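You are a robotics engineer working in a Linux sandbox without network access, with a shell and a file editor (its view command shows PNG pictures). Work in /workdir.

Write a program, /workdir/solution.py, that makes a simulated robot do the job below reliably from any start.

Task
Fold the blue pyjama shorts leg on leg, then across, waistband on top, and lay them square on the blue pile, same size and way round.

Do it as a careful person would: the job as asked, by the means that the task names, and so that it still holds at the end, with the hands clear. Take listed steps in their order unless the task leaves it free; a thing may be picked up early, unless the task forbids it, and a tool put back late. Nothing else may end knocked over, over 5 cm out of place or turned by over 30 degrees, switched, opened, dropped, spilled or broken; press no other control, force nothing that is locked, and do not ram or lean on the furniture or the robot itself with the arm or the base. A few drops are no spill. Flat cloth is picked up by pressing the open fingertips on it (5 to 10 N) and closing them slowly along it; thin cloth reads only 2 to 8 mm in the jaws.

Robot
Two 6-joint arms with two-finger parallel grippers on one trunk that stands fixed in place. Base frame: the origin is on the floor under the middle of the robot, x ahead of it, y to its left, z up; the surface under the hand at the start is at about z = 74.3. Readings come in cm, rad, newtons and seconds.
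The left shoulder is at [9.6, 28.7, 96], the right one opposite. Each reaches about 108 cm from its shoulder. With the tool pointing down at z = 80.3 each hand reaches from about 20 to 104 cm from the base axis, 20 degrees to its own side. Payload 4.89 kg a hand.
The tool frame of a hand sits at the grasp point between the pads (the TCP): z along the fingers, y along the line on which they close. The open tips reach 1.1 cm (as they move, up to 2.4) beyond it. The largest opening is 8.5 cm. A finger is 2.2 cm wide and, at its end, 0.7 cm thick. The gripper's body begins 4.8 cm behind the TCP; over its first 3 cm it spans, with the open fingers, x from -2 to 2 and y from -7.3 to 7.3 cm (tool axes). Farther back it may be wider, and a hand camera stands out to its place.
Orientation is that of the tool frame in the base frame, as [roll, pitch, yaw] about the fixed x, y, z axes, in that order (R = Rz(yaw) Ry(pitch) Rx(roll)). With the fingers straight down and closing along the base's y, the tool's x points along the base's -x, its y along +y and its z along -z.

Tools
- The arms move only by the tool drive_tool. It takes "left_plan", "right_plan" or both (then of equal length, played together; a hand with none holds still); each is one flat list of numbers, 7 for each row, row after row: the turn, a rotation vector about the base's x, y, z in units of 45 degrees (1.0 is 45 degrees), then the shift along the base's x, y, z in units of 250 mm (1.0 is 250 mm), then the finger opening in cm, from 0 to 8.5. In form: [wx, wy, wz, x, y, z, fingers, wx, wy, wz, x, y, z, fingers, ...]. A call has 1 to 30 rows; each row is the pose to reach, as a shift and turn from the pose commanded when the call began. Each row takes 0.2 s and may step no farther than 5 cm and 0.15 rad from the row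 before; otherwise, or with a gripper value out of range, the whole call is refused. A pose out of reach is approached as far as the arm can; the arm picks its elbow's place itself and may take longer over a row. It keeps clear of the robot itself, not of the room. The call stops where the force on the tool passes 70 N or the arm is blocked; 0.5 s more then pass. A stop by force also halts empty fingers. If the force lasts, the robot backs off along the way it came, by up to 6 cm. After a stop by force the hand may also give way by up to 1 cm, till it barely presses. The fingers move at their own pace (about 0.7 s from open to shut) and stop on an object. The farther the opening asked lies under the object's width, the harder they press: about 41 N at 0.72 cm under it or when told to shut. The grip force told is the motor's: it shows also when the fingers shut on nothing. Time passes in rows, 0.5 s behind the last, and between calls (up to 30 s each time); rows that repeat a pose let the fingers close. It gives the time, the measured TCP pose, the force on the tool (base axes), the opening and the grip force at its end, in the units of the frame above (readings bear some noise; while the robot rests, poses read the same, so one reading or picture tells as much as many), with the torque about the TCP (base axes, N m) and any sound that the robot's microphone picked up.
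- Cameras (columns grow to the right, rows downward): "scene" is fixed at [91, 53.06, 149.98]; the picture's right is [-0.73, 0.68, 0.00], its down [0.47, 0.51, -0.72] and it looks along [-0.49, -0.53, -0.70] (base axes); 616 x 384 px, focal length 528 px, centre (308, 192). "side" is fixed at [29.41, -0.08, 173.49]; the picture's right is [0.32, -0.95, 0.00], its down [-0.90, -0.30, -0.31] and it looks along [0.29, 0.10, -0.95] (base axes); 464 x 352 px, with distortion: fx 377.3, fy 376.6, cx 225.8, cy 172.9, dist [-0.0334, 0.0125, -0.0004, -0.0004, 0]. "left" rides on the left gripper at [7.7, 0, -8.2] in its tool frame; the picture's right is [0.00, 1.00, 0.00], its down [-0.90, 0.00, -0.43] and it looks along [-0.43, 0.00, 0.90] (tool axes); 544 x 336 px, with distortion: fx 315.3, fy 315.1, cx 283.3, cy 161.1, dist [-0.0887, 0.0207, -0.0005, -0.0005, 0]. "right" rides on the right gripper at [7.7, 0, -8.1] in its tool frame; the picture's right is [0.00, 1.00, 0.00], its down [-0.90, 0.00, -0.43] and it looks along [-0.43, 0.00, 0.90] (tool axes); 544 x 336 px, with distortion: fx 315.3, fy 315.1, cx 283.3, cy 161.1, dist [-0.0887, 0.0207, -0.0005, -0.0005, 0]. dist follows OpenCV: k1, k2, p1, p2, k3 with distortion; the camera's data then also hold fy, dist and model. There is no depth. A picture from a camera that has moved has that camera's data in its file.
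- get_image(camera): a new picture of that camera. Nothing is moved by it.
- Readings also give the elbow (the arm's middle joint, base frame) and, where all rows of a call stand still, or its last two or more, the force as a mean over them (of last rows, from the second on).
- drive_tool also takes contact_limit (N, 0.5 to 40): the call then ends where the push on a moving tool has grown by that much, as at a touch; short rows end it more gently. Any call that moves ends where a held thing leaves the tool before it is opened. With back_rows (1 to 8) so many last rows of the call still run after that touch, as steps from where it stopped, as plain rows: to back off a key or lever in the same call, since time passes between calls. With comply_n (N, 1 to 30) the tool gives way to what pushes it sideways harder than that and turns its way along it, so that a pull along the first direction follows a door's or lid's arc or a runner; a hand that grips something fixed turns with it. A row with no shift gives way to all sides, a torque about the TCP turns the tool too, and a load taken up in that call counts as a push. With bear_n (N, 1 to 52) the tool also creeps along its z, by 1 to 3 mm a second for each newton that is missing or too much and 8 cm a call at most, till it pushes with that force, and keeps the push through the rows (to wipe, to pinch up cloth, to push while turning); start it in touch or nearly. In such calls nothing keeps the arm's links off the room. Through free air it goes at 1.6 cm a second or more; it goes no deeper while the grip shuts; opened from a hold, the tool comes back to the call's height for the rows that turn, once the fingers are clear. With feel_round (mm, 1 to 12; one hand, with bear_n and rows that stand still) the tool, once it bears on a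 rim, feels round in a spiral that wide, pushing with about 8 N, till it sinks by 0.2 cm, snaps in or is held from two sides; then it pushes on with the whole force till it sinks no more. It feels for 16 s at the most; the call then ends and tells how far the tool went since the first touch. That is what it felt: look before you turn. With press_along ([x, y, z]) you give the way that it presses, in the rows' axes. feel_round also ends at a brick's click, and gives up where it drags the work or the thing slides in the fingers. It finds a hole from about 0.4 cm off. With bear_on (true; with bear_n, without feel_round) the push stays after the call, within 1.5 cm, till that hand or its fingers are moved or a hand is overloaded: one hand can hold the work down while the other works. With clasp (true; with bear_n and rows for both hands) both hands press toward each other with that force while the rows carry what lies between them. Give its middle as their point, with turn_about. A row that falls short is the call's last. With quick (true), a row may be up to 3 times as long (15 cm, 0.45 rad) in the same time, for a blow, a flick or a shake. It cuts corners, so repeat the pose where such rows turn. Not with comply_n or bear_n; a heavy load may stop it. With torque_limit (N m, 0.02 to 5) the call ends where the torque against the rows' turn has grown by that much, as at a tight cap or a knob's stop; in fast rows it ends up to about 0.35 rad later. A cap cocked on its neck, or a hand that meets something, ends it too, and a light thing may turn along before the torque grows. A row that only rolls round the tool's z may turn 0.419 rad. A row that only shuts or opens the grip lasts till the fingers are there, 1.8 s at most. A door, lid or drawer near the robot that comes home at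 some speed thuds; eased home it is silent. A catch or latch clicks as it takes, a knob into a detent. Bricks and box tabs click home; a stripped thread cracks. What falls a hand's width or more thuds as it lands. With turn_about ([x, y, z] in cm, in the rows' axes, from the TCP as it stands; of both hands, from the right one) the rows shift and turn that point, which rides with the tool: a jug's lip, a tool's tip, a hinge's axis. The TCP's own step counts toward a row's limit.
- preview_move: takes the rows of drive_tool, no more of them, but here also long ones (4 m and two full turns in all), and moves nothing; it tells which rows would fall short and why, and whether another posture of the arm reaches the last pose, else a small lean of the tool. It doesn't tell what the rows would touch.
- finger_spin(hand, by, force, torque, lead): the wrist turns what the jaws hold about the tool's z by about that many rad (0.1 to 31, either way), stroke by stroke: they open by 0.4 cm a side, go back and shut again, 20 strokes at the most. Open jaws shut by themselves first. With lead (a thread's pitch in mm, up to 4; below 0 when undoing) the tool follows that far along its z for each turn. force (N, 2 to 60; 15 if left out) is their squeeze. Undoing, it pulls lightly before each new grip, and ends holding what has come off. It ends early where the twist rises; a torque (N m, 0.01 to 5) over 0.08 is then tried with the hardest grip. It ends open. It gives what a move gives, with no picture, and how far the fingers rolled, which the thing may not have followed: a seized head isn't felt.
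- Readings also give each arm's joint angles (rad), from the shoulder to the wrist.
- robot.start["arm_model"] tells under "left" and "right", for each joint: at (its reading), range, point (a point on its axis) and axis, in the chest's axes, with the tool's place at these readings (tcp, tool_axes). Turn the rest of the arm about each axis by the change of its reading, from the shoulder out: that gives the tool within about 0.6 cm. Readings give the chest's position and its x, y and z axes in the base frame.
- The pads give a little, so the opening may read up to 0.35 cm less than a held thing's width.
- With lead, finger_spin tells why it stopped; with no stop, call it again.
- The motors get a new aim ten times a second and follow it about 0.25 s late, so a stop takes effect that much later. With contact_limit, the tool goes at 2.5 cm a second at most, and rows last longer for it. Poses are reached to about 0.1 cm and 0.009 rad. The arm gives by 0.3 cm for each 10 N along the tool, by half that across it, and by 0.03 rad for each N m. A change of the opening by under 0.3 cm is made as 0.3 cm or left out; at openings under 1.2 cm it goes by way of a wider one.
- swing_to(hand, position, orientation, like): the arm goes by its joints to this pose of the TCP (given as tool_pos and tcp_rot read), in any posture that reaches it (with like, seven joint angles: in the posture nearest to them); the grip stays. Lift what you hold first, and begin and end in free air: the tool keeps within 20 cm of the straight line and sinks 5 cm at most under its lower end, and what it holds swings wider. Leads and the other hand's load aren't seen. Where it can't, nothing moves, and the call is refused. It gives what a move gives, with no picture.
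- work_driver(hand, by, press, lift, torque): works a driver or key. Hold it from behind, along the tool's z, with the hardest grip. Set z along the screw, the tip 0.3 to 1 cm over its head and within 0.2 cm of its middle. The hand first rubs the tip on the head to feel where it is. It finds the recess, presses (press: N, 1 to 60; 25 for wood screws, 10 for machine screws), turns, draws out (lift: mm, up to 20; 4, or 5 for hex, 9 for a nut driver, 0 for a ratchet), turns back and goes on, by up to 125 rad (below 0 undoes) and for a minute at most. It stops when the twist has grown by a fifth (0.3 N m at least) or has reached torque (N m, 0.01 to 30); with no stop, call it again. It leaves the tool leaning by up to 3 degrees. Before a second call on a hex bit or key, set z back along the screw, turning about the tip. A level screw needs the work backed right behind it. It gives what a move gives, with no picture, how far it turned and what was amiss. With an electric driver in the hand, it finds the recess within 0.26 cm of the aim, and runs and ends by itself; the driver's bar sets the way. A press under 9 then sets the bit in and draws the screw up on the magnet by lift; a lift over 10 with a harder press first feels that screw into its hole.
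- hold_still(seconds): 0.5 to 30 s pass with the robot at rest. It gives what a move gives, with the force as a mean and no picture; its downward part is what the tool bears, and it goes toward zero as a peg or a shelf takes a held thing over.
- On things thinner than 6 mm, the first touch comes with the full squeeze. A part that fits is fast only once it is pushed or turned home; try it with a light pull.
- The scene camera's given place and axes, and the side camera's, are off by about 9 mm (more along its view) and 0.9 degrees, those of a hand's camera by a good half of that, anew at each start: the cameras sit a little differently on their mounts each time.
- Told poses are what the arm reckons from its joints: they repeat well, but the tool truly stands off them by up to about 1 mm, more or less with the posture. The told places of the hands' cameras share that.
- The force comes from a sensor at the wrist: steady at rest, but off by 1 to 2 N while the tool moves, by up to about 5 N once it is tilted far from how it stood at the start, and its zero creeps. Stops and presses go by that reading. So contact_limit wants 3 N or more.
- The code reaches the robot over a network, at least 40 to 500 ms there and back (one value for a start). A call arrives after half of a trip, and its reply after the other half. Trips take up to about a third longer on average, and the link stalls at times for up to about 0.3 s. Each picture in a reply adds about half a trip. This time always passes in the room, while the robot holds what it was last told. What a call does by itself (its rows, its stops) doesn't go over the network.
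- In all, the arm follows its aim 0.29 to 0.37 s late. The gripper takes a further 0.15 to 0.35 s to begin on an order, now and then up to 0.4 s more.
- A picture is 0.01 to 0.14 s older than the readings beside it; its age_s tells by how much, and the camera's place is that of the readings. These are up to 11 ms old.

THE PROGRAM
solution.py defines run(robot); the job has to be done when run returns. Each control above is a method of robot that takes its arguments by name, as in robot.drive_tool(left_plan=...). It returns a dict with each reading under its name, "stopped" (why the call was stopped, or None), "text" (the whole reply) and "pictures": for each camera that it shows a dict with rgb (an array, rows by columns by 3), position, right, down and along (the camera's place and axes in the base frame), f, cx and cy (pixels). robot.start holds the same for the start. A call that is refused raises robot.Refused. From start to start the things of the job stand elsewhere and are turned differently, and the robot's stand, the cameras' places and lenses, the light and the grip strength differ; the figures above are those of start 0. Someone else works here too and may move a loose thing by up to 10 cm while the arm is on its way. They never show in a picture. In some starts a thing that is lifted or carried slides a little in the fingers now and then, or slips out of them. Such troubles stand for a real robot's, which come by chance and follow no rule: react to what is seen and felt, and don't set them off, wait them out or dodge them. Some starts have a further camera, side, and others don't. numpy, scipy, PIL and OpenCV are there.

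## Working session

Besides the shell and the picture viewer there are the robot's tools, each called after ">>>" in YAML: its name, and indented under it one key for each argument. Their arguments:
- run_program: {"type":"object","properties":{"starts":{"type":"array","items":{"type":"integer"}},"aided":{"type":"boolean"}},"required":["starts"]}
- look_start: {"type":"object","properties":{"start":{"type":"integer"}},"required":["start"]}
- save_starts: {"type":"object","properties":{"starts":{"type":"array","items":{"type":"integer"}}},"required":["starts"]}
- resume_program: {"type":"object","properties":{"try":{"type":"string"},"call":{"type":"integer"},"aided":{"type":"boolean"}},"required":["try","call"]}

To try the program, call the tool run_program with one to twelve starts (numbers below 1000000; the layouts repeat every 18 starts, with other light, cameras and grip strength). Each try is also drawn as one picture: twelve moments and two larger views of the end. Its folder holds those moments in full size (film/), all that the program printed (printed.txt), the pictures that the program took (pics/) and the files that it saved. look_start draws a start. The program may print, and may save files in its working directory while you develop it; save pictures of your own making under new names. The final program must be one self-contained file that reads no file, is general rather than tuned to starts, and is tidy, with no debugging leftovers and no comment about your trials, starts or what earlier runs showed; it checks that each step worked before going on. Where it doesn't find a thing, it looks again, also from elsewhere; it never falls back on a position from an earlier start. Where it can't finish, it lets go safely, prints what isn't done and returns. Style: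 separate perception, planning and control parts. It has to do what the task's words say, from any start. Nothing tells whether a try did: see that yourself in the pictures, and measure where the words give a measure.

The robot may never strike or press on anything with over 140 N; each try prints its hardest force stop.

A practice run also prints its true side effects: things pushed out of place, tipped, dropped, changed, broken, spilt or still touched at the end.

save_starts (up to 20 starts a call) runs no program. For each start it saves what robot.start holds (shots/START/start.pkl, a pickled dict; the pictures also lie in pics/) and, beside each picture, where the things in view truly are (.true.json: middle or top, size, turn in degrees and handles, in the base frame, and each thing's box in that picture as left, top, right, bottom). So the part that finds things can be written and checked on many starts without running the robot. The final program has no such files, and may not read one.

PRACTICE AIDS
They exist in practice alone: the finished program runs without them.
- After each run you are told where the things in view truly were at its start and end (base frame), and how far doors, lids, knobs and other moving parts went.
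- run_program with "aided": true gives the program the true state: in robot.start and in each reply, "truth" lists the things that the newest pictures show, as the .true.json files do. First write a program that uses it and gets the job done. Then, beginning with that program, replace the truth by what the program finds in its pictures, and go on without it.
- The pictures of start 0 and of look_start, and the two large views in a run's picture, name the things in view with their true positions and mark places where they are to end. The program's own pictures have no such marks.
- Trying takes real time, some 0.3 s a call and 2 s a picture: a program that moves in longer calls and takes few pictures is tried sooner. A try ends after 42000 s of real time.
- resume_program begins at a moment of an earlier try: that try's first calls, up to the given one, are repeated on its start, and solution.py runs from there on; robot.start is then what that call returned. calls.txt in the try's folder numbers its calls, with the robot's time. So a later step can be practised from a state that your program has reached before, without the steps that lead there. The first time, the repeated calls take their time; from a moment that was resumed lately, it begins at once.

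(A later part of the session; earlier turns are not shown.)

```bash
cd /workdir/dev; cat src/1_model.py src/2_*.py
```

```text
"""Fold the pyjama shorts leg on leg, then across, and lay them on the pile.

Lengths are in cm, angles in degrees, forces in newtons; places are in the base frame.
"""
from contextlib import suppress
from dataclasses import dataclass
from itertools import islice, product

import cv2
import numpy as np
from scipy.optimize import least_squares
from scipy.spatial import cKDTree
from scipy.spatial.transform import Rotation

HANDS = ("left", "right")
OTHER = {"left": "right", "right": "left"}
SIDE = {"left": 1, "right": -1}


class Setback(Exception):
    """A step did not have the effect that it should have had."""


class NotInView(Setback):
    """No picture shows what was looked for."""


# ======================================================================================
# Geometry, and models of the garment and the robot
# ======================================================================================

def unit(v):
    return v / np.linalg.norm(v, axis=-1, keepdims=True)


def distance(p, q):
    return np.linalg.norm(np.subtract(p, q), axis=-1)


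def toward(angle):
    return np.array([np.cos(np.radians(angle)), np.sin(np.radians(angle))])


def bearing(v):
    return np.degrees(np.arctan2(v[1], v[0]))


def wrap(angle, about=0.0):
    return (angle - about + 180) % 360 - 180 + about


@dataclass
class Frame:
    """A place and a heading on the table. Its axes are 'ahead' and 'left'."""
    origin: np.ndarray
    heading: float

    @property
    def axes(self):
        return np.array([toward(self.heading), toward(self.heading + 90)])

    def world(self, points):
        return self.origin + np.asarray(points) @ self.axes

    def local(self, points):
        return (points - self.origin) @ self.axes.T

    def moved(self, ahead, left=0.0, turn=0.0):
        return Frame(self.world((ahead, left)), self.heading + turn)

    def blend(self, other, share):
        return Frame(self.origin + share * (other.origin - self.origin),
                     self.heading + share * wrap(other.heading - self.heading))


def trace(polygon, spacing=0.2):
    """Evenly spaced points round a polygon."""
    return np.vstack([np.linspace(p, q, int(distance(p, q) / spacing) + 1, endpoint=False)
                      for p, q in zip(polygon, np.roll(polygon, -1, axis=0))])


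# The outline of folded shorts, from the corner where the waistband meets the lengthwise fold.
# 'Ahead' points from the cross fold to the waistband.
FOLDED = np.array([(0, 0), (-0.2, -19.1), (-4, -19.2), (-7.2, -21), (-7.1, -28.7), (-8.4, -30.3),
                   (-23.5, -29), (-27, -27.4), (-27.5, -25), (-26.6, 0.2)])
FOLDED_MIDDLE = (-13.5, -15.2)
FOLDED_WIDTH = 31.5
PILE_HEIGHT = 3.0
LENGTH = 47.0           # from the waistband to the hems
CROSS_FOLD = 26.0       # from the waistband
HEM_GAP = 4.6           # between legs that lie side by side, so that one hand spans both their edges
HEM_TO_HEM = 64.0       # between the hands, when they hold the outer hem corners taut

# A pose is an array: the point between the fingertips, the yaw (at 0 the camera is on the
# robot's side of the hand), the lean (where the fingers point, as a level vector in degrees)
# and the opening.
XY, Z, TIP, YAW, LEAN, GAP = slice(0, 2), 2, slice(0, 3), 3, slice(4, 6), 6
OPEN = 8.5
DOWN = np.diag([-1.0, 1.0, -1.0])
CAMERA = np.array([7.7, 0.0, -8.2])
ARM_BASE = {hand: np.array([6.0, 42.0 * SIDE[hand], 96.0]) for hand in HANDS}
UPPER_ARM, FOREARM, WRIST_OFFSET, WRIST_LINK, TOOL_LENGTH = 42.5, 39.2, 13.4, 10.0, 24.2


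def pose(xy, z, yaw, lean=(0, 0), gap=0.0):
    return np.array([*xy, z, yaw, *lean, gap], float)


def shifted(old, by=(0, 0), up=0.0, gap=None):
    return pose(old[XY] + by, old[Z] + up, old[YAW], old[LEAN], old[GAP] if gap is None else gap)


def tip_reach(gap):
    """How far the fingertips stand beyond the TCP; they swing on a parallel linkage."""
    return np.sqrt(5.7 ** 2 - (gap / 2 - 0.6) ** 2) - 3.3


def lean_matrix(lean):
    return Rotation.from_rotvec(lean @ [[0, -1, 0], [1, 0, 0]], degrees=True).as_matrix()


def tool_frame(poses):
    """TCP and tool axes of one pose or of many."""
    yaw = Rotation.from_rotvec(poses[..., YAW, None] * [0, 0, 1], degrees=True).as_matrix()
    axes = lean_matrix(poses[..., LEAN]) @ yaw @ DOWN
    return poses[..., TIP] - axes[..., 2] * tip_reach(poses[..., GAP, None]), axes


def arm_bearing(hand, xy):
    """Direction of the plane in which an arm bends when its wrist is over xy."""
    way = (xy - ARM_BASE[hand][XY]).T
    return bearing(way) + SIDE[hand] * np.degrees(np.arcsin(np.minimum(1, WRIST_OFFSET / np.hypot(*way))))


def pose_of_tool(hand, tcp, axes, gap):
    fingers = axes[:, 2]
    lean = toward(bearing(fingers)) * np.degrees(np.arccos(np.clip(-fingers[Z], -1, 1)))
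    yaw = bearing(-(lean_matrix(lean).T @ axes)[:, 0])
    tip = tcp + fingers * tip_reach(gap)
    return pose(tip[XY], tip[Z], wrap(yaw, arm_bearing(hand, tip[XY])), lean, gap)


class Posture:
    """An arm at a series of poses: its stretch, its wrist roll, and its body as balls."""

    def __init__(self, hand, poses):
        tcp, axes = tool_frame(np.atleast_2d(poses))
        base, fingers, up = ARM_BASE[hand], axes[..., 2], np.array([0.0, 0.0, 1.0])
        wrist = tcp - TOOL_LENGTH * fingers
        out = np.c_[toward(arm_bearing(hand, wrist[:, XY])).T, np.zeros(len(wrist))]
        outboard = SIDE[hand] * np.cross(up, out)
        link = SIDE[hand] * unit(np.cross(fingers, outboard))
        knuckle = wrist - WRIST_LINK * link
        cuff = knuckle + WRIST_OFFSET * outboard
        self.stretch = distance(cuff, base)
        self.roll = np.degrees(np.arctan2((link * axes[..., 1]).sum(1), -(link * axes[..., 0]).sum(1)))
        bend = (UPPER_ARM ** 2 + self.stretch ** 2 - FOREARM ** 2) / (2 * UPPER_ARM * self.stretch)
        rise = np.arcsin((cuff - base)[:, Z] / self.stretch) + np.arccos(np.clip(bend, -1, 1))
        elbow = base + UPPER_ARM * (np.cos(rise)[:, None] * out + np.sin(rise)[:, None] * up)
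        camera = tcp + axes @ CAMERA
        links = [(base - WRIST_OFFSET * outboard, elbow - WRIST_OFFSET * outboard, 6.0, 9),
                 (elbow - (WRIST_OFFSET + 2) * outboard, elbow, 6.6, 4),
                 (elbow, cuff, 5.0, 9),
                 (cuff + 2 * outboard, knuckle, 4.5, 4),
                 (knuckle - 2 * link, wrist, 4.5, 4),
                 (wrist - 2 * fingers, tcp - 9 * fingers, 4.5, 5),
                 (tcp + axes @ [0, -5, -6], tcp + axes @ [0, 5, -6], 2.5, 4),
                 (camera, camera - 2 * fingers, 3.0, 2)]
        self.balls = np.concatenate([np.linspace(p, q, n, axis=1) for p, q, _, n in links], axis=1)
        self.radii = np.concatenate([np.full(n, radius) for _, _, radius, n in links])


# ======================================================================================
# Perception
# ======================================================================================

def disc(radius):
    return cv2.getStructuringElement(cv2.MORPH_ELLIPSE, (2 * radius + 1, 2 * radius + 1))


def grid(low, high, cell):
    x, y = np.meshgrid(np.arange(low[0], high[0], cell), np.arange(low[1], high[1], cell),
                       indexing="ij")
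    return np.dstack([x, y])


class View:
    """A picture from a hand camera: where it shows cloth, and where the robot is in the way."""

    def __init__(self, picture, hand, poses, mount):
        self.lens = np.array([[picture["f"], 0, picture["cx"]],
                              [0, picture.get("fy", picture["f"]), picture["cy"]], [0, 0, 1]], float)
        self.distortion = np.array(picture.get("dist", np.zeros(5)), float)
        self.told_eye = np.array(picture["position"], float)
        self.told_axes = np.column_stack([picture[k] for k in ("right", "down", "along")])
        self.correct(mount)
        self.hand = hand
        rgb = cv2.GaussianBlur(picture["rgb"].astype(np.float32), (0, 0), 0.8)
        pale = rgb[rgb[..., 0] >= np.percentile(rgb[..., 0], 90)]
        self.rgb = rgb / np.median(pale, axis=0)
        red, blue = self.rgb[..., 0], self.rgb[..., 2]
        self.cloth = cv2.morphologyEx(np.uint8(blue - red > 0.16 * (blue + red + 0.05)),
                                      cv2.MORPH_OPEN, disc(1))
        self.clear = self._clear_of_robot(hand, poses, doubt=0.4 if mount.any() else 0.8)

    def correct(self, mount):
        """Allow for the camera's shift and turn on its mount."""
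        self.eye = self.told_eye + self.told_axes @ mount[:3]
        self.axes = self.told_axes @ Rotation.from_rotvec(mount[3:], degrees=True).as_matrix()

    def _clear_of_robot(self, hand, poses, doubt):
        clear = np.zeros_like(self.cloth)
        clear[2:-2, 2:-2] = 1
        tcp, axes = tool_frame(poses[hand])
        gap = poses[hand][GAP]
        for side in (1, -1):
            finger = [(x, side * (gap / 2 + y), z)
                      for z, half, thick in ((tip_reach(gap) + doubt, 1.1, 1.0), (-5, 1.8, 3.2))
                      for x in (-half - doubt, half + doubt) for y in (-doubt, thick + doubt)]
            pixels = self.project(tcp + finger @ axes.T)
            cv2.fillConvexPoly(clear, cv2.convexHull(pixels.astype(np.int32)), 0)
        arm = Posture(OTHER[hand], poses[OTHER[hand]])
        shell = unit(np.array([d for d in product((-1.0, 0, 1), repeat=3) if any(d)]))
        for ball, radius in zip(arm.balls[0], arm.radii + 1):
            if (ball - self.eye) @ self.axes[:, 2] > radius + 3:
                pixels = self.project(ball + radius * shell)
                cv2.fillConvexPoly(clear, cv2.convexHull(pixels.astype(np.int32)), 0)
        return clear

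    def project(self, points):
        seen = (points - self.eye) @ self.axes
        x, y = np.moveaxis(np.clip(seen[..., :2] / np.maximum(seen[..., 2:], 1e-3), -2, 2), -1, 0)
        k1, k2, p1, p2, k3 = self.distortion
        r = x * x + y * y
        gain = 1 + r * (k1 + r * (k2 + r * k3))
        bent = np.stack([x * gain + 2 * p1 * x * y + p2 * (r + 2 * x * x),
                         y * gain + 2 * p2 * x * y + p1 * (r + 2 * y * y)], axis=-1)
        return bent * self.lens.diagonal()[:2] + self.lens[:2, 2]

    def sample(self, image, places, z):
        """The image's values at a grid of places on the level z."""
        pixels = self.project(np.dstack([places, np.full(places.shape[:2], z)]))
        return cv2.remap(np.float32(image), np.float32(pixels), None, cv2.INTER_LINEAR)

    def edge_rays(self):
        """Rays in the camera's axes to the visible edges of cloth."""
        edge = self.cloth - cv2.erode(self.cloth, disc(1))
        rows, columns = np.nonzero(edge & cv2.erode(self.clear, disc(2)))
        if len(rows) < 50:
            return np.empty((0, 3))
        flat = cv2.undistortPoints(np.float64(np.c_[columns, rows])[:, None], self.lens, self.distortion)
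        return np.c_[flat[:, 0], np.ones(len(flat))]

    def locate(self, rays, z):
        rays = rays @ self.axes.T
        return self.eye[XY] + rays[:, XY] * (z - self.eye[Z]) / rays[:, Z, None]


def estimate_mount(groups, z):
    """A camera's error on its mount. The views of a group share their eye, so they must agree."""
    groups = [[(view, view.edge_rays()) for view in group] for group in groups]
    pairs = [(a, b) for group in groups for a, b in product(group, group)
             if a is not b and len(a[1]) and len(b[1])]
    mount = np.zeros(6)

    def misfit(trial, matches):
        errors = [trial / 0.5]
        for view, rays, other, other_rays, normals in matches:
            view.correct(trial)
            other.correct(trial)
            errors.append(3 * ((view.locate(rays, z) - other.locate(other_rays, z)) * normals).sum(1))
        return np.concatenate(errors)

    for gate in (2.5, 1.5, 0.8, 0.4, 0.25):
        matches = []
        for (view, rays), (other, other_rays) in pairs:
            view.correct(mount)
            other.correct(mount)
            points, edge = view.locate(rays[::4], z), other.locate(other_rays, z)
            gaps, near = cKDTree(edge).query(points, k=12)
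            shared = other.sample(other.clear, points[None], z)[0] > 0.9
            good = shared & (gaps[:, 0] < gate)
            if good.sum() < 0.4 * shared.sum() - 5:
                raise Setback("the pictures for the calibration disagree")
            spread = edge[near[good]] - edge[near[good]].mean(1, keepdims=True)
            normals = np.linalg.eigh(spread.transpose(0, 2, 1) @ spread)[1][..., 0]
            matches.append((view, rays[::4][good], other, other_rays[near[good, 0]], normals))
        mount = least_squares(misfit, mount, args=(matches,)).x
    return mount


@dataclass
class Corner:
    tip: np.ndarray
    inward: float       # bearing of the bisector
    angle: float        # between the two edges

    def inset(self, depth):
        return self.tip + depth * toward(self.inward)


@dataclass
class Patch:
    """A connected piece of cloth as seen from above."""
    points: np.ndarray  # fill it, one to a cell
    edge: np.ndarray    # those on its visible outline
    whole: bool         # no part of the outline is hidden
    CELL = 0.2

    @property
    def area(self):
        return len(self.points) * self.CELL ** 2

    @property
    def middle(self):
        return self.points.mean(0)

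    def corner(self, outward, near=None, within=14):
        """The corner that stands out farthest along a bearing."""
        points = self.points if near is None else self.points[distance(self.points, near) < within]
        if len(points) == 0:
            raise Setback("the corner is not where it was")
        for _ in range(2):
            extent = points @ toward(outward)
            tip = points[(extent > extent.max() - 0.3) & (distance(points, points[extent.argmax()]) < 2)].mean(0)
            around = self.points[distance(self.points, tip) < 6]
            outward = bearing(tip - around.mean(0))
            points = around[distance(around, tip) < 3]
        return Corner(tip, wrap(outward + 180), 360 * len(around) * self.CELL ** 2 / (np.pi * 6 ** 2))

    def corner_again(self, old):
        """A corner that was seen before; it is sought farther afield if it has left its place."""
        corner = self.corner(old.inward + 180, old.tip, within=4 + distance(self.points, old.tip).min())
        if distance(corner.tip, old.tip) < 3 and corner.angle < 200:
            return corner
        return self.corner(old.inward + 180, old.tip)

    def sharp_corner(self, outward, near=None, within=14):
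        """A corner along a bearing; where a plain edge faces that way, one of its ends."""
        return min((self.corner(outward + turn, near, within) for turn in (0, 20, -20, 40, -40)),
                   key=lambda corner: max(corner.angle, 135))


def find_patches(views, z, middle, radius, without=None):
    """The pieces of cloth round a place, largest first; a polygon may be left out."""
    low = np.asarray(middle) - radius
    places = grid(low, low + 2 * np.asarray(radius), Patch.CELL)
    votes, weights = np.zeros(places.shape[:2]), np.zeros(places.shape[:2])
    for view in views:
        cloth, clear = np.moveaxis(view.sample(np.dstack([view.cloth, view.clear]), places, z), -1, 0)
        slant = distance(places, view.eye[XY]) / (view.eye[Z] - z)
        weight = (clear > 0.99) / (0.1 + slant ** 2) ** 2
        votes += weight * cloth
        weights += weight
    mask = np.uint8(votes > weights / 2)
    if without is not None:
        cv2.fillPoly(mask, [np.int32((without - low)[:, ::-1] / Patch.CELL)], 0)
    mask = cv2.morphologyEx(mask, cv2.MORPH_OPEN, disc(1))
    hidden = cv2.dilate(np.uint8(weights == 0), disc(2), borderType=cv2.BORDER_CONSTANT, borderValue=1)
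    patches = []
    for contour in cv2.findContours(mask, cv2.RETR_EXTERNAL, cv2.CHAIN_APPROX_NONE)[0]:
        if cv2.contourArea(contour) * Patch.CELL ** 2 > 20:
            inside = cv2.drawContours(np.zeros_like(mask), [contour], 0, 1, cv2.FILLED) & mask
            rim = contour[:, 0, 1], contour[:, 0, 0]
            seen = hidden[rim] == 0
            patches.append(Patch(places[inside > 0], places[rim][seen], seen.mean() > 0.98))
    return sorted(patches, key=lambda patch: -patch.area)


def fit_outline(outline, patch, headings=range(0, 360, 30)):
    """The frame that lays a model outline best on a patch, and the mean gap that remains."""
    model, edge = trace(outline, 0.7), cKDTree(patch.edge)
    fits = []
    for heading in headings:
        frame = Frame(np.zeros(2), heading)
        frame.origin = patch.middle - frame.world(model.mean(0))
        for scale in np.geomspace(6, 0.5, 30):
            gaps, near = edge.query(frame.world(model))
            weight = 1 / (1 + (gaps / scale) ** 2)
            centre, target = (np.average(p, axis=0, weights=weight) for p in (model, patch.edge[near]))
            m = (weight * (model - centre).T) @ (patch.edge[near] - target)
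            frame = Frame(np.zeros(2), bearing([m[0, 0] + m[1, 1], m[0, 1] - m[1, 0]]))
            frame.origin = target - frame.world(centre)
        fits.append((frame, np.minimum(gaps, 3).mean()))
    return min(fits, key=lambda fit: fit[1])


def find_pile(views, z, near):
    """The frame of the pile's outline, or None if no patch near that place has it."""
    fits = [fit_outline(FOLDED, patch) for patch in find_patches(views, z, near, (32, 32)) if patch.area > 500]
    log("pilefit", [fit[1] for fit in fits])
    return next((frame for frame, misfit in fits if misfit < 0.8), None)


def find_pinch_spots(shorts, front, offset):
    """Places well inside a heap and beyond the table's front edge, from one side of the heap to its middle."""
    depth = np.minimum(cKDTree(shorts.edge).query(shorts.points)[0], front.local(shorts.points)[:, 0] - 2)
    inner = shorts.points[depth >= min(2, depth.max())]
    return inner[cKDTree(inner).query(shorts.middle + np.outer((1, 0.7, 0), offset @ front.axes))[1]]


def find_wide_corners(shorts, heading):
    """Two corners of shorts that lie stretched along a diagonal: the apex ahead, and the end far from it."""
    corners = {hand: shorts.corner(heading + 100 * SIDE[hand]) for hand in HANDS}
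    apex = shorts.corner(heading)
    corners[min(HANDS, key=lambda hand: distance(corners[hand].tip, apex.tip))] = apex
    return corners


def find_waist_corners(shorts, heading):
    """The ends of a straight edge ahead that is about as long as the waistband, or None."""
    outline = cKDTree(shorts.edge)
    for turn in (0, 15, -15, 30, -30):
        near = shorts.middle + 15 * toward(heading + turn)
        corners = {hand: shorts.corner(heading + turn + 30 * SIDE[hand], near, within=26) for hand in HANDS}
        left, right = corners.values()
        if (26.5 < distance(left.tip, right.tip) < 41 and max(left.angle, right.angle) < 160
                and abs(wrap(bearing(left.tip - right.tip) - 90 - heading)) < 40
                and outline.query(np.linspace(left.tip, right.tip))[0].max() < 4):
            return corners
    return None


def find_waistband(shorts, heading):
    """The frame at the top of the open shorts' line of symmetry, or None if no waistband lies there."""
    outline, best, axis = cKDTree(shorts.edge), 0.8, None
    for turn in np.arange(-36, 37, 1.5):
        frame = Frame(shorts.middle, heading + turn)
        edge = frame.local(shorts.edge[::3])
        band, hips, rim = (edge[edge[:, 0] > edge[:, 0].max() - depth] for depth in (3.5, 8, 12))
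        if np.ptp(band[:, 1]) < 27 or not 33 < np.ptp(hips[:, 1]) < 48:
            continue
        for left in (rim[:, 1].min() + rim[:, 1].max()) / 2 + np.arange(-1.5, 1.6, 0.25):
            misfit = np.minimum(outline.query(frame.world(rim * (1, -1) + (0, 2 * left)))[0], 1.5).mean()
            if misfit < best:
                best, axis = misfit, frame.moved(0, left)
    if not axis:
        return None
    along, across = axis.local(shorts.points).T
    return axis.moved(along[np.abs(across) < 3].max())


def find_inner_hems(shorts, waist):
    """The inner corners of the parted legs' hems, or None unless both stand out below the crotch."""
    along, across = waist.local(shorts.points).T
    crotch = along[np.abs(across) < 2].min()
    corners = {}
    for hand in HANDS:
        side = SIDE[hand] * across
        depth = np.where((side > 4) & (side < 24), crotch - along - 0.15 * (side - 15), 0)
        corners[hand] = shorts.corner(waist.heading + 180, shorts.points[depth.argmax()], within=3)
        log("inner", depth.max(), waist.local(corners[hand].tip), wrap(corners[hand].inward - waist.heading), corners[hand].angle)
        if waist.local(corners[hand].tip)[0] > crotch - 2.5 or corners[hand].angle > 155:
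            return None
    return corners


def find_legs(shorts, heading):
    """The waistband and the inner corners of the hems, or None unless the legs lie side by side."""
    waist = shorts.area > 1500 and find_waistband(shorts, heading)
    if not waist:
        return None
    along, across = waist.local(shorts.points).T
    hem = max(along[np.abs(across - 7 * side) < 7].min() for side in SIDE.values())
    section = np.sort(across[(np.abs(across) < 16) & (np.abs(along - hem - 5) < 0.3)])
    gap = np.diff(section).argmax()
    log("# legs", round(shorts.area), round(hem), np.diff(section).max().round(1))
    if hem > -35 or section[gap + 1] - section[gap] < 0.6:
        return None
    tips = {}
    for hand in HANDS:
        out = SIDE[hand] * (across - section[gap:gap + 2].mean())
        tips[hand] = shorts.points[np.where((out > 0) & (out < 12), along + 0.7 * out, 0).argmin()]
    return (waist, tips) if abs(np.subtract(*tips.values()) @ waist.axes[0]) < 7 else None


def find_long_fold(shorts, heading):
    """The frame at the waist end of the fold, or None unless the shorts lie neatly leg on leg."""
    top, bottom = (shorts.corner(heading + turn).tip for turn in (45, 135))
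    fold = Frame(top, bearing(top - bottom))
    along, across = fold.local(shorts.points).T
    log("# halved", round(shorts.area), distance(top, bottom).round(1))
    if not (1070 < shorts.area < 1340 and 42 < distance(top, bottom) < 51):
        return None
    hollow = -min(across[np.abs(along + way) < 1].max() for way in range(3, 40, 3))
    log("#", hollow.round(1), np.ptp(across[along > -4]).round(1), np.ptp(across).round(1))
    return fold if hollow < 1.5 and 16.5 < np.ptp(across[along > -4]) < 23 and 25 < np.ptp(across) < 30 else None


def lies_square(stack, pile):
    """Whether the outline of pile and shorts together is still that of the pile."""
    outline = pile.local(stack.edge)
    beyond = np.r_[outline.max(0) - FOLDED.max(0), FOLDED.min(0) - outline.min(0)]
    log("# beyond", beyond.round(1))
    return np.abs(beyond).max() < 2.8


def find_table_edges(views, z, inside):
    """The table's front edge as a frame that points across the table, and the table's depth."""
    places = grid((5, inside[1] - 50), (150, inside[1] + 50), 0.5)
    front, back = [], []
    for view in views:
        usable = view.clear & (1 - cv2.dilate(view.cloth, disc(14)))
        shade, seen = np.moveaxis(view.sample(np.dstack([view.rgb[..., 2], usable]), places, z), -1, 0)
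        step = np.abs(np.log((shade[4:] + 0.02) / (shade[:-4] + 0.02))) > 0.2
        step &= (seen[4:] > 0.99) & (seen[:-4] > 0.99)
        for column in range(places.shape[1]):
            hits = places[2:-2, column][step[:, column]]
            front.extend(hits[hits[:, 0] < inside[0]][-1:] - [1, 0])
            back.extend(hits[hits[:, 0] > inside[0]][:1] + [1, 0])
    if min(len(front), len(back)) < 60:
        raise Setback("the table's edges are not in view")

    def best_line(points, heading):
        offsets = np.sort(np.array(points) @ toward(heading))
        counts = np.searchsorted(offsets, offsets + 1.5) - np.arange(len(offsets))
        return counts.max(), heading, offsets[counts.argmax() + counts.max() // 2]

    _, heading, offset = max(best_line(front, heading) for heading in np.arange(-30, 30, 0.5))
    return Frame(offset * toward(heading), heading), best_line(back, heading)[2] - offset


def find_plants(views, z, front, depth):
    """Places on the table above which every view that covers them shows leaves."""
    places = front.world(grid((0, -110), (depth, 130), 1.0))
    free = np.zeros(places.shape[:2], bool)
    leafy = {hand: free.copy() for hand in HANDS}
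    for view in views:
        red, green, blue = np.moveaxis(cv2.blur(view.rgb, (5, 5)), -1, 0)
        leaves = np.uint8((green > 1.25 * blue) & (green > red) & (blue < 0.3))
        leaves = cv2.dilate(cv2.morphologyEx(leaves, cv2.MORPH_OPEN, disc(1)), disc(6))
        hit, seen = np.moveaxis(view.sample(np.dstack([leaves, view.clear]), places, z + 20), -1, 0)
        leafy[view.hand] |= (seen > 0.99) & (hit > 0.5)
        free |= (seen > 0.99) & (hit < 0.5)
    return places[leafy["left"] & leafy["right"] & ~free]
```

```bash
cd /workdir/dev; cat src/3_planning.py
```

```text
# ======================================================================================
# Planning
# ======================================================================================

MIN_STRETCH, MAX_STRETCH, FULL_STRETCH = 17.0, 79.0, 81.9
MAX_ROLL = 168.0
PLANT_HEIGHT = 53.0
SWING_ROWS = 5


def interpolate(start, moves, step):
    """Rows of poses for each hand that takes part, through a series of moves."""
    hands = [hand for hand in HANDS if any(hand in move for move in moves)]
    rows = {hand: [start[hand]] for hand in hands}
    for move in moves:
        legs = {hand: (rows[hand][-1], move.get(hand, rows[hand][-1])) for hand in hands}
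        count = 1
        for a, b in legs.values():
            turn = np.linalg.norm((b - a)[YAW:GAP])
            travel = distance(tool_frame(a)[0], tool_frame(b)[0])
            count = max(count, int(np.ceil(max(travel / step, turn / 7.5))))
        for hand, (a, b) in legs.items():
            rows[hand].extend(np.linspace(a, b, count + 1)[1:])
    return {hand: np.array(poses[1:]) for hand, poses in rows.items()}


def eased(start, poses):
    """Rows averaged over about one swing of hanging cloth, so that they don't set it swinging."""
    padded = np.vstack([[start] * (SWING_ROWS - 1), poses, [poses[-1]] * (SWING_ROWS - 1)])
    return np.lib.stride_tricks.sliding_window_view(padded, SWING_ROWS, axis=0).mean(-1)


def within_reach(hand, wanted, limit=MAX_STRETCH):
    """The pose, with the fingers leant from or to the shoulder as far as the reach demands."""
    leans = sorted(range(-50, 81, 2), key=abs)
    options = np.tile(wanted, (len(leans), 1))
    options[:, LEAN] += np.outer(leans, unit(wanted[XY] - ARM_BASE[hand][XY]))
    stretch = Posture(hand, options).stretch
    return options[np.abs(stretch - np.clip(stretch, MIN_STRETCH + 5, limit)).argmin()]


def at_ease(hand, wanted):
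    """The pose with the wrist drawn a little toward its own shoulder."""
    return within_reach(hand, pose(wanted[XY], wanted[Z], wanted[YAW],
                                   15 * unit(wanted[XY] - ARM_BASE[hand][XY]), wanted[GAP]))


def viewpoint(xy, z, yaw, tilt, lean=(0, 0)):
    """The pose that has the camera at a place, looking `tilt` ahead of straight down."""
    aimed = pose(xy, z, yaw, (tilt - 25.6) * toward(yaw) + lean, OPEN)
    tcp, axes = tool_frame(aimed)
    aimed[TIP] += aimed[TIP] - (tcp + axes @ CAMERA)
    return aimed


def drawn_in(hand, poses, limit=MAX_STRETCH):
    """The poses, moved together toward the shoulder until all are in reach."""
    poses = np.array(poses)
    while Posture(hand, poses).stretch.max() > limit:
        poses[..., XY] += unit(ARM_BASE[hand][XY] - np.atleast_2d(poses)[0, XY])
    return poses


def plan_overview(z, apart):
    """Moves that show the cameras the table from its front edge to its far left corner."""
    return [{hand: viewpoint((46, SIDE[hand] * apart / 2), z + 63, yaw, tilt) for hand, yaw in zip(HANDS, yaws)}
            for yaws, tilt in (((38, 58), 64), ((0, 0), 38), ((0, 0), 5))]


def plan_calibration(targets, z):
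    """Groups of moves; within a group each camera turns about its own eye, above its target."""
    groups = []
    for height, aims in ((38, ((-85, 25), (-85, 0), (85, 0), (85, 25))), (25, ((85, 0), (-85, 0)))):
        poses = {}
        for hand, xy in targets.items():
            out = arm_bearing(hand, xy)
            poses[hand] = drawn_in(hand, [viewpoint(xy, z + height, out + yaw, 10, lean * toward(out))
                                          for yaw, lean in aims])
        groups.append([dict(zip(poses, both)) for both in zip(*poses.values())])
    return groups


@dataclass
class Table:
    """The room that there is to work in."""
    z: float
    front: Frame            # on the front edge, level with the left end of the pile
    depth: float
    plants: np.ndarray

    def margin(self, start, moves):
        """The least room (cm) left by a series of moves: to the reach, the other arm and the room."""
        rows = interpolate(start, [{**start, **moves[0]}, *moves[1:]], 6)
        left, right = arms = [Posture(hand, rows[hand]) for hand in HANDS]
        apart = distance(left.balls[:, :, None], right.balls[:, None]) - left.radii[:, None] - right.radii
        margins = [apart.min() - 3]
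        for arm in arms:
            margins += [FULL_STRETCH - arm.stretch.max(), arm.stretch.min() - MIN_STRETCH,
                        (MAX_ROLL - np.abs(arm.roll).max()) / 5,
                        (arm.balls[..., Z] - arm.radii).min() - self.z - 0.5,
                        self.depth - 2 - (self.front.local(arm.balls[..., XY])[..., 0] + arm.radii).max()]
            if len(self.plants):
                beside = cKDTree(self.plants).query(arm.balls[..., XY])[0] - 2
                over = arm.balls[..., Z] - self.z - PLANT_HEIGHT
                margins.append((np.hypot(beside.clip(0), over.clip(0)) - arm.radii).min())
        return min(margins)

    def choose(self, start, options):
        """The first series of moves that has room."""
        needed = min(0, self.margin(start, [start]) - 0.2)
        for moves in options:
            if self.margin(start, moves) >= needed:
                return moves
        raise Setback("the arms have no room for the next move")

    def route(self, start, move):
        """The move, made with both hands together, or else with one after the other."""
        return self.choose(start, [[move], *([{hand: move[hand]}, move] for hand in move)])

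    def at(self, hand, a, b, height, yaw, gap=0.0, lean=0.0):
        """A pose `a` beyond the front edge and `b` left of the pile, leant as the reach demands."""
        xy = self.front.world((a, b))
        return within_reach(hand, pose(xy, self.z + height, self.front.heading + yaw,
                                       lean * unit(xy - ARM_BASE[hand][XY]), gap))

    def aside(self, hand):
        """Where an idle hand waits."""
        return self.at(hand, *{"left": (12, 58), "right": (20, -20)}[hand], 27, 0, OPEN)

    def above(self, hand, place, height):
        """A pose from which a hand's camera looks down on a place."""
        wanted = viewpoint(place.world((-0.25 * height, 0)), self.z + height, place.heading, 22)
        return within_reach(hand, drawn_in(hand, wanted, MAX_STRETCH + 6))


def place_workspace(table):
    """The front middle of the free room beside the pile, where both hands reach."""
    ahead = np.clip(37 - table.front.origin[0], 3, 12)
    for left in range(34, 21, -1):
        near = table.front.moved(ahead, left)
        if distance(near.world((2, 18)), ARM_BASE["right"][XY]) < 96:
            break
    return near


def grasp_options(wanted, most_twist):
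    """Pairs of a hover and the pinches under it, those first that are least leant and turned."""
    changes = sorted(product((0, 180), range(50, -51, -10), range(-most_twist, most_twist + 1, 15)),
                     key=lambda change: np.abs(change) @ (0.15, 1, 1.5))
    options = []
    for hand, p in wanted.items():
        yaws = [wrap(p[YAW] + flip + twist, arm_bearing(hand, p[XY])) for flip, _, twist in changes]
        poses = np.array([pose(p[XY], p[Z] + 0.02 * abs(lean), yaw, lean * toward(yaw), p[GAP])
                          for yaw, (_, lean, _) in zip(yaws, changes)])
        arm = Posture(hand, poses)
        usable = np.flatnonzero((arm.stretch < MAX_STRETCH + 1) & (np.abs(arm.roll) < MAX_ROLL - 10))
        options.append([(rank, poses[rank]) for rank in usable[:16]])
    for ranked in sorted(product(*options), key=lambda ranked: sum(rank for rank, _ in ranked)):
        grasps = {hand: p for hand, (_, p) in zip(wanted, ranked)}
        yield [{hand: within_reach(hand, shifted(p, up=12, gap=OPEN)) for hand, p in grasps.items()}, grasps]


def plan_grasps(table, start, wanted, most_twist=75):
    return table.choose(start, grasp_options(wanted, most_twist))


# Ways for open fingers to leave the cloth, as steps of (outward, upward).
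SLIDE_OFF = ((1.5, 0.3), (3, 1), (3.5, 4), (3, 9))
LIFT_OFF = ((2.5, 4), (8, 9))


def plan_leaving(poses, ways, path=SLIDE_OFF):
    """Moves that draw hands off the cloth, each along its bearing."""
    moves = [{hand: within_reach(hand, shifted(poses[hand], out * toward(way), up)) for hand, way in ways.items()}
             for out, up in path]
    return [*moves[:-1], {hand: at_ease(hand, p) for hand, p in moves[-1].items()}]


def plan_line(table, middle, span, height, yaw=35, lean=0, like=None):
    """Both hands level, on either side of a frame; turned inward by `yaw`, or else as in the poses `like`."""
    return {hand: within_reach(hand, pose(middle.world((0, SIDE[hand] * span / 2)), table.z + height,
                                          like[hand][YAW] if like else middle.heading - SIDE[hand] * yaw,
                                          lean * middle.axes[0]))
            for hand in HANDS}


# Ways to draw cloth that hangs from the left hand on to the table, as steps of (leftward, height, yaw).
SHORT_TRAIL = ((-10, 60, 0), (-5, 42, 0), (38, 17, -30))
LONG_TRAIL = ((-19, 66, 0), (39, 23, -30))

# Held by both hems, the shorts are drawn on to the table toward the robot. The hands back up
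# as the insides of the legs touch down, so that these open out.
# Each entry: way drawn, height, slack between the hands.
OPEN_LAY = ((0, 52, 10), (1, 48, 10), (17, 40.5, 10), (25, 30, 9), (33, 21, 4.5),
            (34, 15.5, 4.5), (28, 9, 3.5), (26, 5.5, 3), (32.5, 4.5, 4.5))


def beyond_reach(start):
    """How far the beginning of the open lay is out of the arms' reach."""
    return max(distance(start.world((0, 27 * SIDE[hand])), ARM_BASE[hand][XY]) for hand in HANDS) - 100.5


def plan_open_lay(table, start, taut=HEM_TO_HEM):
    return [plan_line(table, start.moved(-max(way, 1.2 * beyond_reach(start))), taut - slack, height,
                      50, max(0, height - 24)) for way, height, slack in OPEN_LAY]


def place_open_lay(table, pile):
    """Where to begin laying the shorts open: clear of pile and plants, with the hems in easy reach."""
    pile_edge = cKDTree(pile.world(trace(FOLDED, 1)))
    best = max(3, 32 - table.front.world((0, 35))[0])
    places = sorted(product(range(0, 15), range(26, 42), range(-14, 7, 4)),
                    key=lambda p: p[0] + 0.2 * abs(p[1] - 34) + 0.25 * abs(p[2] + 2))
    for short, b, turn in places:
        hems = table.front.moved(best - short, b, turn)
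        start = hems.moved(57)
        low = start.world([(-way, -28) for way in range(20, 50, 3)])
        if (pile_edge.query(low)[0].min() < 3 or beyond_reach(start) > 4
                or distance(hems.world((4, 0)), ARM_BASE["right"][XY]) > 97
                or (distance(table.plants[:, None], start.world([(0, 30), (-6, 30)])) < 2).any()):
            continue
        moves = plan_open_lay(table, start)
        if table.margin(moves[0], moves) >= 0:
            return start
    raise Setback("there is no room to lay the shorts open")


# Cloth that hangs between the hands is drawn on to the table away from the robot, or toward it.
# Each entry: way back from where its far end is to lie, height.
LAY_AWAY = ((10, 20), (27, 50), (50, 51), (49, 48), (32, 36), (2, 4))
LAY_TOWARD = ((25, 52), (5, 51), (6, 47), (54, 4.5))


def plan_laying(table, start, far_end, span, path):
    last_way = table.front.local(far_end.world([(0, -28), (0, 28)]))[:, 0].min() - 6
    path = *path[:-1], (min(path[-1][0], last_way), path[-1][1])
    return table.choose(start, ([plan_line(table, far_end.moved(-max(way, short), -right * way), span, height,
                                           lean=25 + steeper * height, like=like) for way, height in path]
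                                for like, right, short, steeper
                                in product((start, None), (0, 0.1, 0.2), (0, 9), (0, -0.5, 0.5))))


def place_joint(table, waist, reach=94):
    """Where the hems are to meet: on the centre line if may be, but on the table and in reach."""
    for turn in range(0, 15, 2):
        line = waist.moved(0, 0, turn)
        joint = line.moved(max(-LENGTH, 1.5 - table.front.local(waist.origin)[0]))
        if distance(joint.world((2, 0)), ARM_BASE["right"][XY]) < reach:
            break
    return joint


def place_waistband(table, far_end):
    return place_joint(table, far_end.moved(-8), reach=90).moved(LENGTH)


# The way of the hems' inner corners to their joint. Each entry: share of the way that is left,
# distance from the centre line, height, and how far the hand is turned and leant out of the other's way.
JOINING = ((1, 14, 14, 10), (0.4, 9, 12, 25), (0.06, 5, 7, 32))


def plan_joining(table, start, joint, gap):
    """Moves that bring the inner corners of the hems, one in each hand, together at a frame."""
    def hand_at(hand, share, apart, height, turn):
        xy = joint.world((share * joint.local(start[hand][XY])[0], SIDE[hand] * apart))
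        yaw = joint.heading + 180 * round((start[hand][YAW] - joint.heading) / 180) + SIDE[hand] * turn
        return within_reach(hand, pose(xy, table.z + height, yaw, -SIDE[hand] * turn * joint.axes[1]))

    return [{hand: hand_at(hand, *stage) for hand in HANDS} for stage in (*JOINING, (0, gap / 2, 1.8, 35))]


def plan_sliding(table, start, tips, joint):
    """The way to the inner corners of the hems, the poses that press on them, and the shifts to a frame."""
    shifts = {hand: joint.world((0, SIDE[hand] * HEM_GAP / 2)) - tips[hand] for hand in HANDS}

    def option(lean, turn):
        end = {hand: within_reach(hand, pose(joint.world((2.8, SIDE[hand] * (HEM_GAP / 2 + 2.2))), table.z + 0.7,
                                             joint.heading - SIDE[hand] * turn,
                                             -SIDE[hand] * lean * joint.axes[1], 1.5)) for hand in HANDS}
        down = {hand: shifted(p, -shifts[hand]) for hand, p in end.items()}
        return [{hand: within_reach(hand, shifted(p, 6 * SIDE[hand] * joint.axes[1], 12))
                 for hand, p in down.items()}, down, end]

    return *table.choose(start, (option(*o) for o in product((25, 35, 45), (90, 70, 50))))[:2], shifts


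# Held by their centre line, the shorts are swung to the right, then drawn on to the table to the left.
# Each entry: the line's place (ahead, left, turn), the heights of its waist end and its hem end,
# and how far the fingers trail.
HALVING = (((0, -20, 12), (35, 27), 0), ((-1, -38, 28), (25, 28), 0), ((-2, -27, 5), (19.5, 18.5), 0.3),
           ((0, -4, 0), (3, 3), 1), ((0, 0, 0), (1.2, 1.2), 1))


def plan_halving(table, grasps, span, end, lean):
    """Moves from two pinches on the centre line, that at the waist first, till the line lies along `end`."""
    waist, hem = (p[XY] for p in grasps.values())
    line = Frame((waist + hem) / 2, bearing(waist - hem))

    def hands_at(frame, heights, trail, length=span):
        half = np.sqrt(length ** 2 - np.ptp(heights) ** 2) / 2
        return {hand: within_reach(hand, pose(frame.world((way * half, 0)), table.z + height,
                                              frame.heading + 180 * round((p[YAW] - line.heading) / 180),
                                              (lean - trail * (lean / 2 + 30)) * frame.axes[1]))
                for (hand, p), way, height in zip(grasps.items(), (1, -1), heights)}

    return [hands_at(line.moved(0, -4), (22, 20), 0, min(span, distance(waist, hem) - 1)),
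            *(hands_at(end.moved(*place), heights, trail) for place, heights, trail in HALVING)]


def place_halving(table, grasps, span):
    """Where to lay the halved shorts, and how far to lean the fingers so that the arms pass each other."""
    waist, hem = (p[XY] for p in grasps.values())
    for turn, left, lean in product((0, 10, 20, 30, -10, 40), (-2, -4, 2, 6), (0, 20, 40, 60)):
        foot = Frame(hem, bearing(waist - hem)).moved(0, left, turn)
        overhang = -table.front.local(foot.world([(-7, 0), (-8, -23)]))[:, 0].min()
        end = foot.moved(max(0, overhang) + span / 2)
        moves = plan_halving(table, grasps, span, end, lean)
        if table.margin(grasps, moves + plan_leaving(moves[-1], dict.fromkeys(HANDS, end.heading + 90))) >= 0:
            return end, lean
    raise Setback("there is no room to fold leg on leg")


def plan_centre_grasps(table, start, *ends):
    """The way to the frames at the waist and the hems, the pinches there, and where to lay their line."""
    for most_twist, hands in product((0, 15), (HANDS, HANDS[::-1])):
        wanted = {hand: pose(end.origin, table.z + 0.2, end.heading, gap=OPEN) for hand, end in zip(hands, ends)}
        options = (moves for moves in grasp_options(wanted, most_twist) if table.margin(moves[0], moves) >= 0)
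        for hover, grasps in islice(options, 4):
            with suppress(Setback):
                return table.route(start, hover), grasps, place_halving(table, grasps, LENGTH - 8)
    raise Setback("the hands do not reach both ends of the centre line")


def place_cross_fold(shorts, long_fold):
    """The middle of the line to fold across, set so that the shorts come out as wide as the pile."""
    frame = min((long_fold.moved(0, 0, -skew) for skew in np.arange(2, 7.1, 0.5)),
                key=lambda option: abs(np.ptp(option.local(shorts.edge)[:, 1]) - FOLDED_WIDTH))
    along, across = frame.local(shorts.points).T
    return frame.moved(along[np.abs(across + 8) < 1].max() - CROSS_FOLD, (across.min() + across.max()) / 2)


def plan_cross_grasps(table, start, shorts, fold):
    along, across = fold.local(shorts.points).T
    across = across[np.abs(along) < 1.5]
    ends = {"left": across.max() - 2.1, "right": across.min() + 3.4}
    return plan_grasps(table, start, {hand: pose(fold.world((0, end)), table.z + 0.4, fold.heading - 90 * SIDE[hand],
                                                 gap=OPEN) for hand, end in ends.items()}, most_twist=15)


def plan_stacking(table, grasps, fold, pile):
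    """Moves that carry the shorts by the cross fold to the pile's far edge, and moves that lay them down.

    They are laid toward the robot without dragging, which would shift the pile. Where the left arm falls
    short of the far edge, its hand keeps to the left and low, so that the cloth slants on to the pile.
    """
    edge = pile.moved(0, FOLDED_MIDDLE[1])

    def hands_at(frame, height, lean, slant=0):
        return {hand: within_reach(hand, pose(frame.world(fold.local(p[XY])),
                                              table.z + PILE_HEIGHT + height - 1.2 * SIDE[hand] * slant,
                                              p[YAW] + wrap(frame.heading - fold.heading),
                                              (lean, -7 * SIDE[hand]) @ frame.axes), FULL_STRETCH - 1.5)
                for hand, p in grasps.items()}

    def path(far, first, lean):
        slant = np.clip((1 - far) / 5, 0, 1.2)
        top, touch, rest = (edge.moved(ahead + 1.4 * share, 3.3 * share, 7 * share)
                            for ahead, share in ((far, slant), (min(0, far - 1), 0.8 * slant), (-9, 0.5 * slant)))
        moves = [*(hands_at(fold.blend(top, share), 27, 40 * share, slant) for share in np.linspace(first, 1, 5)),
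                 hands_at(top, 22.5, 40, slant), hands_at(touch, 19.5, 40, slant), hands_at(rest, 16.5, 40),
                 hands_at(edge.moved(-22.5 - slant), 3.5, lean), hands_at(edge.moved(-24 - slant), 1.6, lean)]
        return moves + plan_leaving(moves[-1], dict.fromkeys(HANDS, pile.heading + 180))

    options = product((4, 2, *np.arange(0, -7, -0.5)), (0, 0.3), (35, 25, 10, -5))
    moves = table.choose(grasps, (path(*option) for option in options))
    return moves[:5], moves[5:10]


# Where folded shorts tend to stand up, in the pile's frame: waistband, hems and cross fold.
PATS = ((-2, -14), (-11, -24.5), (-25, -21), (-25, -8))
```

```bash
cd /workdir/dev; cat src/4_control.py src/6_run.py; cat tail.py mk.py
```

```text
# ======================================================================================
# Control
# ======================================================================================

GIVE = 0.03     # cm that the arm yields for each newton along the tool
EMPTY = 0.05    # shut jaws that read less hold nothing


class Arms:
    """Drives the hands through poses, and reads their senses."""

    def __init__(self, robot):
        self.robot = robot
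        self.reading = robot.start
        self.gap = {hand: OPEN for hand in HANDS}
        self.mount = {hand: np.zeros(6) for hand in HANDS}
        self.holding = set()

    def _tool(self, hand):
        return (np.array(self.reading[f"{hand}_tool_pos"], float),
                Rotation.from_euler("xyz", self.reading[f"{hand}_tcp_rot"]).as_matrix())

    @property
    def poses(self):
        return {hand: pose_of_tool(hand, *self._tool(hand), self.gap[hand]) for hand in HANDS}

    @property
    def span(self):
        return distance(*(p[TIP] for p in self.poses.values()))

    def push(self, hand):
        return self.reading[f"{hand}_contact_force"][Z]

    def thickness(self, hand):
        return self.reading[f"{hand}_opening"]

    def look(self, hand):
        picture = self.robot.get_image(camera=hand)["pictures"][hand]
        return View(picture, hand, self.poses, self.mount[hand])

    def _drive(self, rows, **options):
        plans = {}
        for hand, poses in rows.items():
            (tcp, axes), (tcps, all_axes) = self._tool(hand), tool_frame(poses)
            turns = Rotation.from_matrix(all_axes @ axes.T).as_rotvec(degrees=True)
            plans[f"{hand}_plan"] = np.c_[turns / 45, (tcps - tcp) / 25, poses[:, GAP]].ravel().tolist()
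        try:
            self.reading = self.robot.drive_tool(**plans, **options)
        except self.robot.Refused as refusal:
            raise Setback(f"a move was refused: {refusal}") from refusal
        self.gap.update({hand: poses[-1, GAP] for hand, poses in rows.items()})

    def check_grips(self):
        for hand in sorted(self.holding):
            if self.thickness(hand) < EMPTY:
                raise Setback(f"there is no cloth in the {hand} hand")

    def move(self, *moves, step=4.5):
        """Pass through the moves (poses by hand), and make sure that the hands arrive."""
        rows = interpolate(self.poses, moves, step)
        count = len(next(iter(rows.values())))
        wide_turn = any(np.ptp(poses[:, YAW:GAP], axis=0).sum() > 165 for poses in rows.values())
        carrying = count > 1 and self.holding & set(rows)
        for part in np.array_split(np.arange(count), np.ceil(count / (20 if wide_turn else 26))):
            self._drive({hand: eased(self.poses[hand], poses[part]) if carrying else poses[part]
                         for hand, poses in rows.items()})
            self.check_grips()
            misses = np.max([distance(poses[part, TIP], self.poses[hand][TIP]) for hand, poses in rows.items()], 0)
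            stop = self.reading["stopped"] or ""
            if "left the tool" in stop:     # cloth fell from a hand that was not meant to hold it
                rest = range(part[misses.argmin()], count)
                self.move(*({hand: poses[row] for hand, poses in rows.items()} for row in rest))
                return
            if misses[-1] > 1.5:
                raise Setback(f"a hand did not arrive {stop}")

    def feel(self, move, force=3.5):
        """Move slowly until something resists."""
        self._drive({hand: poses[:30] for hand, poses in interpolate(self.poses, [move], 0.5).items()},
                    contact_limit=force)

    def press(self, targets, force, clearance):
        """Set the fingertips down near these poses and press with a force; returns the surfaces' heights."""
        self.move({hand: shifted(p, up=clearance + 3) for hand, p in targets.items()},
                  {hand: shifted(p, up=clearance) for hand, p in targets.items()}, step=3.5)
        rest = {hand: self.push(hand) for hand in targets}
        if max(rest.values()) > 12:
            raise Setback("something is in the way of the fingers")
        if clearance < 2.5:
            self.move(targets, step=0.7)
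        for attempt in range(10):
            pushes = {hand: self.push(hand) - rest[hand] for hand in targets}
            amiss = {hand: push - force for hand, push in pushes.items() if abs(push - force) > 0.3 * force}
            if not amiss:
                return {hand: self.poses[hand][Z] + GIVE * push for hand, push in pushes.items()}
            if clearance >= 2.5 and attempt % 3 == 0 and max(pushes.values()) < 1.5:
                self.feel({hand: shifted(p, up=-clearance) for hand, p in targets.items()})
            else:
                self.move({hand: shifted(self.poses[hand], up=1.2 * GIVE * excess)
                           for hand, excess in amiss.items()})
        raise Setback("the fingertips found nothing to press on")

    def pinch(self, grasps, force=6.5, clearance=2.0):
        """Press the open fingertips on the cloth and close them along it; returns the hands that missed."""
        self.press(grasps, force, clearance)
        pressed = {hand: self.poses[hand] for hand in grasps}
        rows = {hand: np.array([shifted(p, gap=gap) for gap in np.linspace(p[GAP], 1.6, 6)])
                for hand, p in pressed.items()}
        for poses in rows.values():
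            poses[-1, Z] += GIVE * (force - 3)
            poses[::2, YAW] += 0.8      # rows that only close the fingers would wait for them
        self._drive(rows)
        self.reading = self.robot.drive_tool(**{f"{hand}_plan": [0.0] * 7 for hand in grasps})
        self.gap.update(dict.fromkeys(grasps, 0.0))
        missed = [hand for hand in grasps if self.thickness(hand) < EMPTY]
        self.holding |= set(grasps) - set(missed)
        if missed:
            self.move({hand: shifted(self.poses[hand], up=4) for hand in missed})
        return missed

    def tighten(self, longest, slack):
        """Draw the hands apart until the cloth between them is taut, then ease it."""
        left, right = self.poses.values()
        way = unit(left[XY] - right[XY])

        def apart(by):
            return {hand: shifted(p, SIDE[hand] * way * by / 2) for hand, p in self.poses.items()}

        for _ in range(4):
            self.feel(apart(longest - self.span), force=3)
            self.check_grips()
            pull = -sum(SIDE[hand] * way @ self.reading[f"{hand}_contact_force"][XY] for hand in HANDS) / 2
            if pull > 1.3 or self.span > longest - 0.5:
                break
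        self.move(apart(-slack))

    def release(self, ways, gap=4.0, path=SLIDE_OFF):
        """Open the fingers a little, and draw them off the cloth along these bearings."""
        self.holding -= set(ways)
        self.move({hand: shifted(self.poses[hand], gap=gap) for hand in ways})
        with suppress(Setback):     # the cloth is free even if one arm holds up the other
            self.move(*plan_leaving(self.poses, ways, path))


def run(robot):
    job = Job(robot)
    try:
        job.do()
    except Setback as setback:
        print(f"Not done: the shorts do not lie folded on the pile, because {setback}.")
        job.give_up()
    else:
        print("Done: the shorts lie folded on the pile.")


# ---- dev wrapper
import pickle, time, traceback, inspect, builtins
def log(*a):
    with open("log.txt", "a") as f: builtins.print(*a, file=f)
np.set_printoptions(precision=2, suppress=True, linewidth=200)
class Spy:
    def __init__(s, robot): s.r = robot; s.start = robot.start; s.Refused = robot.Refused; s.n = 0; s.t0 = time.time(); s.truth = None; s.job = None; s.tag = ""; s.note(robot.start)
    def where(s): return "/".join(f.function for f in inspect.stack(0)[::-1] if f.filename == inspect.stack(0)[0].filename and f.function not in ("run", "where", "_drive", "drive_tool", "get_image", "look", "go", "<module>"))
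    def note(s, r):
        for t in r.get("truth") or []:
            if "lies_open" in t: s.truth = t
    def drive_tool(s, **kw):
        r = s.r.drive_tool(**kw); s.n += 1
        n = len(kw.get("left_plan", kw.get("right_plan"))) // 7
        log(f"{s.n} t={r['t']:.0f} {s.tag}:{s.where()} n={n}", *(f"| {h[0]} {np.array(r[h+'_tool_pos'])} F{np.array(r[h+'_contact_force'])} w{r[h+'_opening']} g{r[h+'_gripper_force']}" for h in HANDS if h + "_plan" in kw), "STOP " + r["stopped"][:70] if r["stopped"] else "")
        with open("text.txt", "a") as f: f.write(f"--- {s.n}\n{r['text']}\n")
        return r
    def get_image(s, camera):
        r = s.r.get_image(camera=camera); s.n += 1; s.note(r); j = s.job
        d = dict(r, where=s.where(), poses=j.arms.poses, mount=j.arms.mount.get(camera))
        pickle.dump(d, open(f"r{s.n:03d}_{camera}_{s.tag or s.where().split('/')[-1]}.pkl", "wb")); return r
    def __getattr__(s, k): s.n += 1; return getattr(s.r, k)
def run(robot):
    spy = Spy(robot)
    try: go(spy)
    except Exception as e: log(traceback.format_exc()); builtins.print(repr(e)[:200])
    log("real", time.time() - spy.t0)
# mk.py exp.py starts... -> solution.py
import sys,glob,pickle
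sig=[float(pickle.load(open(f'/workdir/shots/{s}/start.pkl','rb'))['pictures']['scene']['position'][0]) for s in sys.argv[2:]]
src=''.join(open(f).read() for f in sorted(glob.glob('/workdir/dev/src/[1-5]*.py')))
open('/workdir/solution.py','w').write(src+open('/workdir/dev/tail.py').read()+f'SIG={sig}\nSTARTS={list(map(int,sys.argv[2:]))}\n'+open('/workdir/dev/'+sys.argv[1]).read())
```

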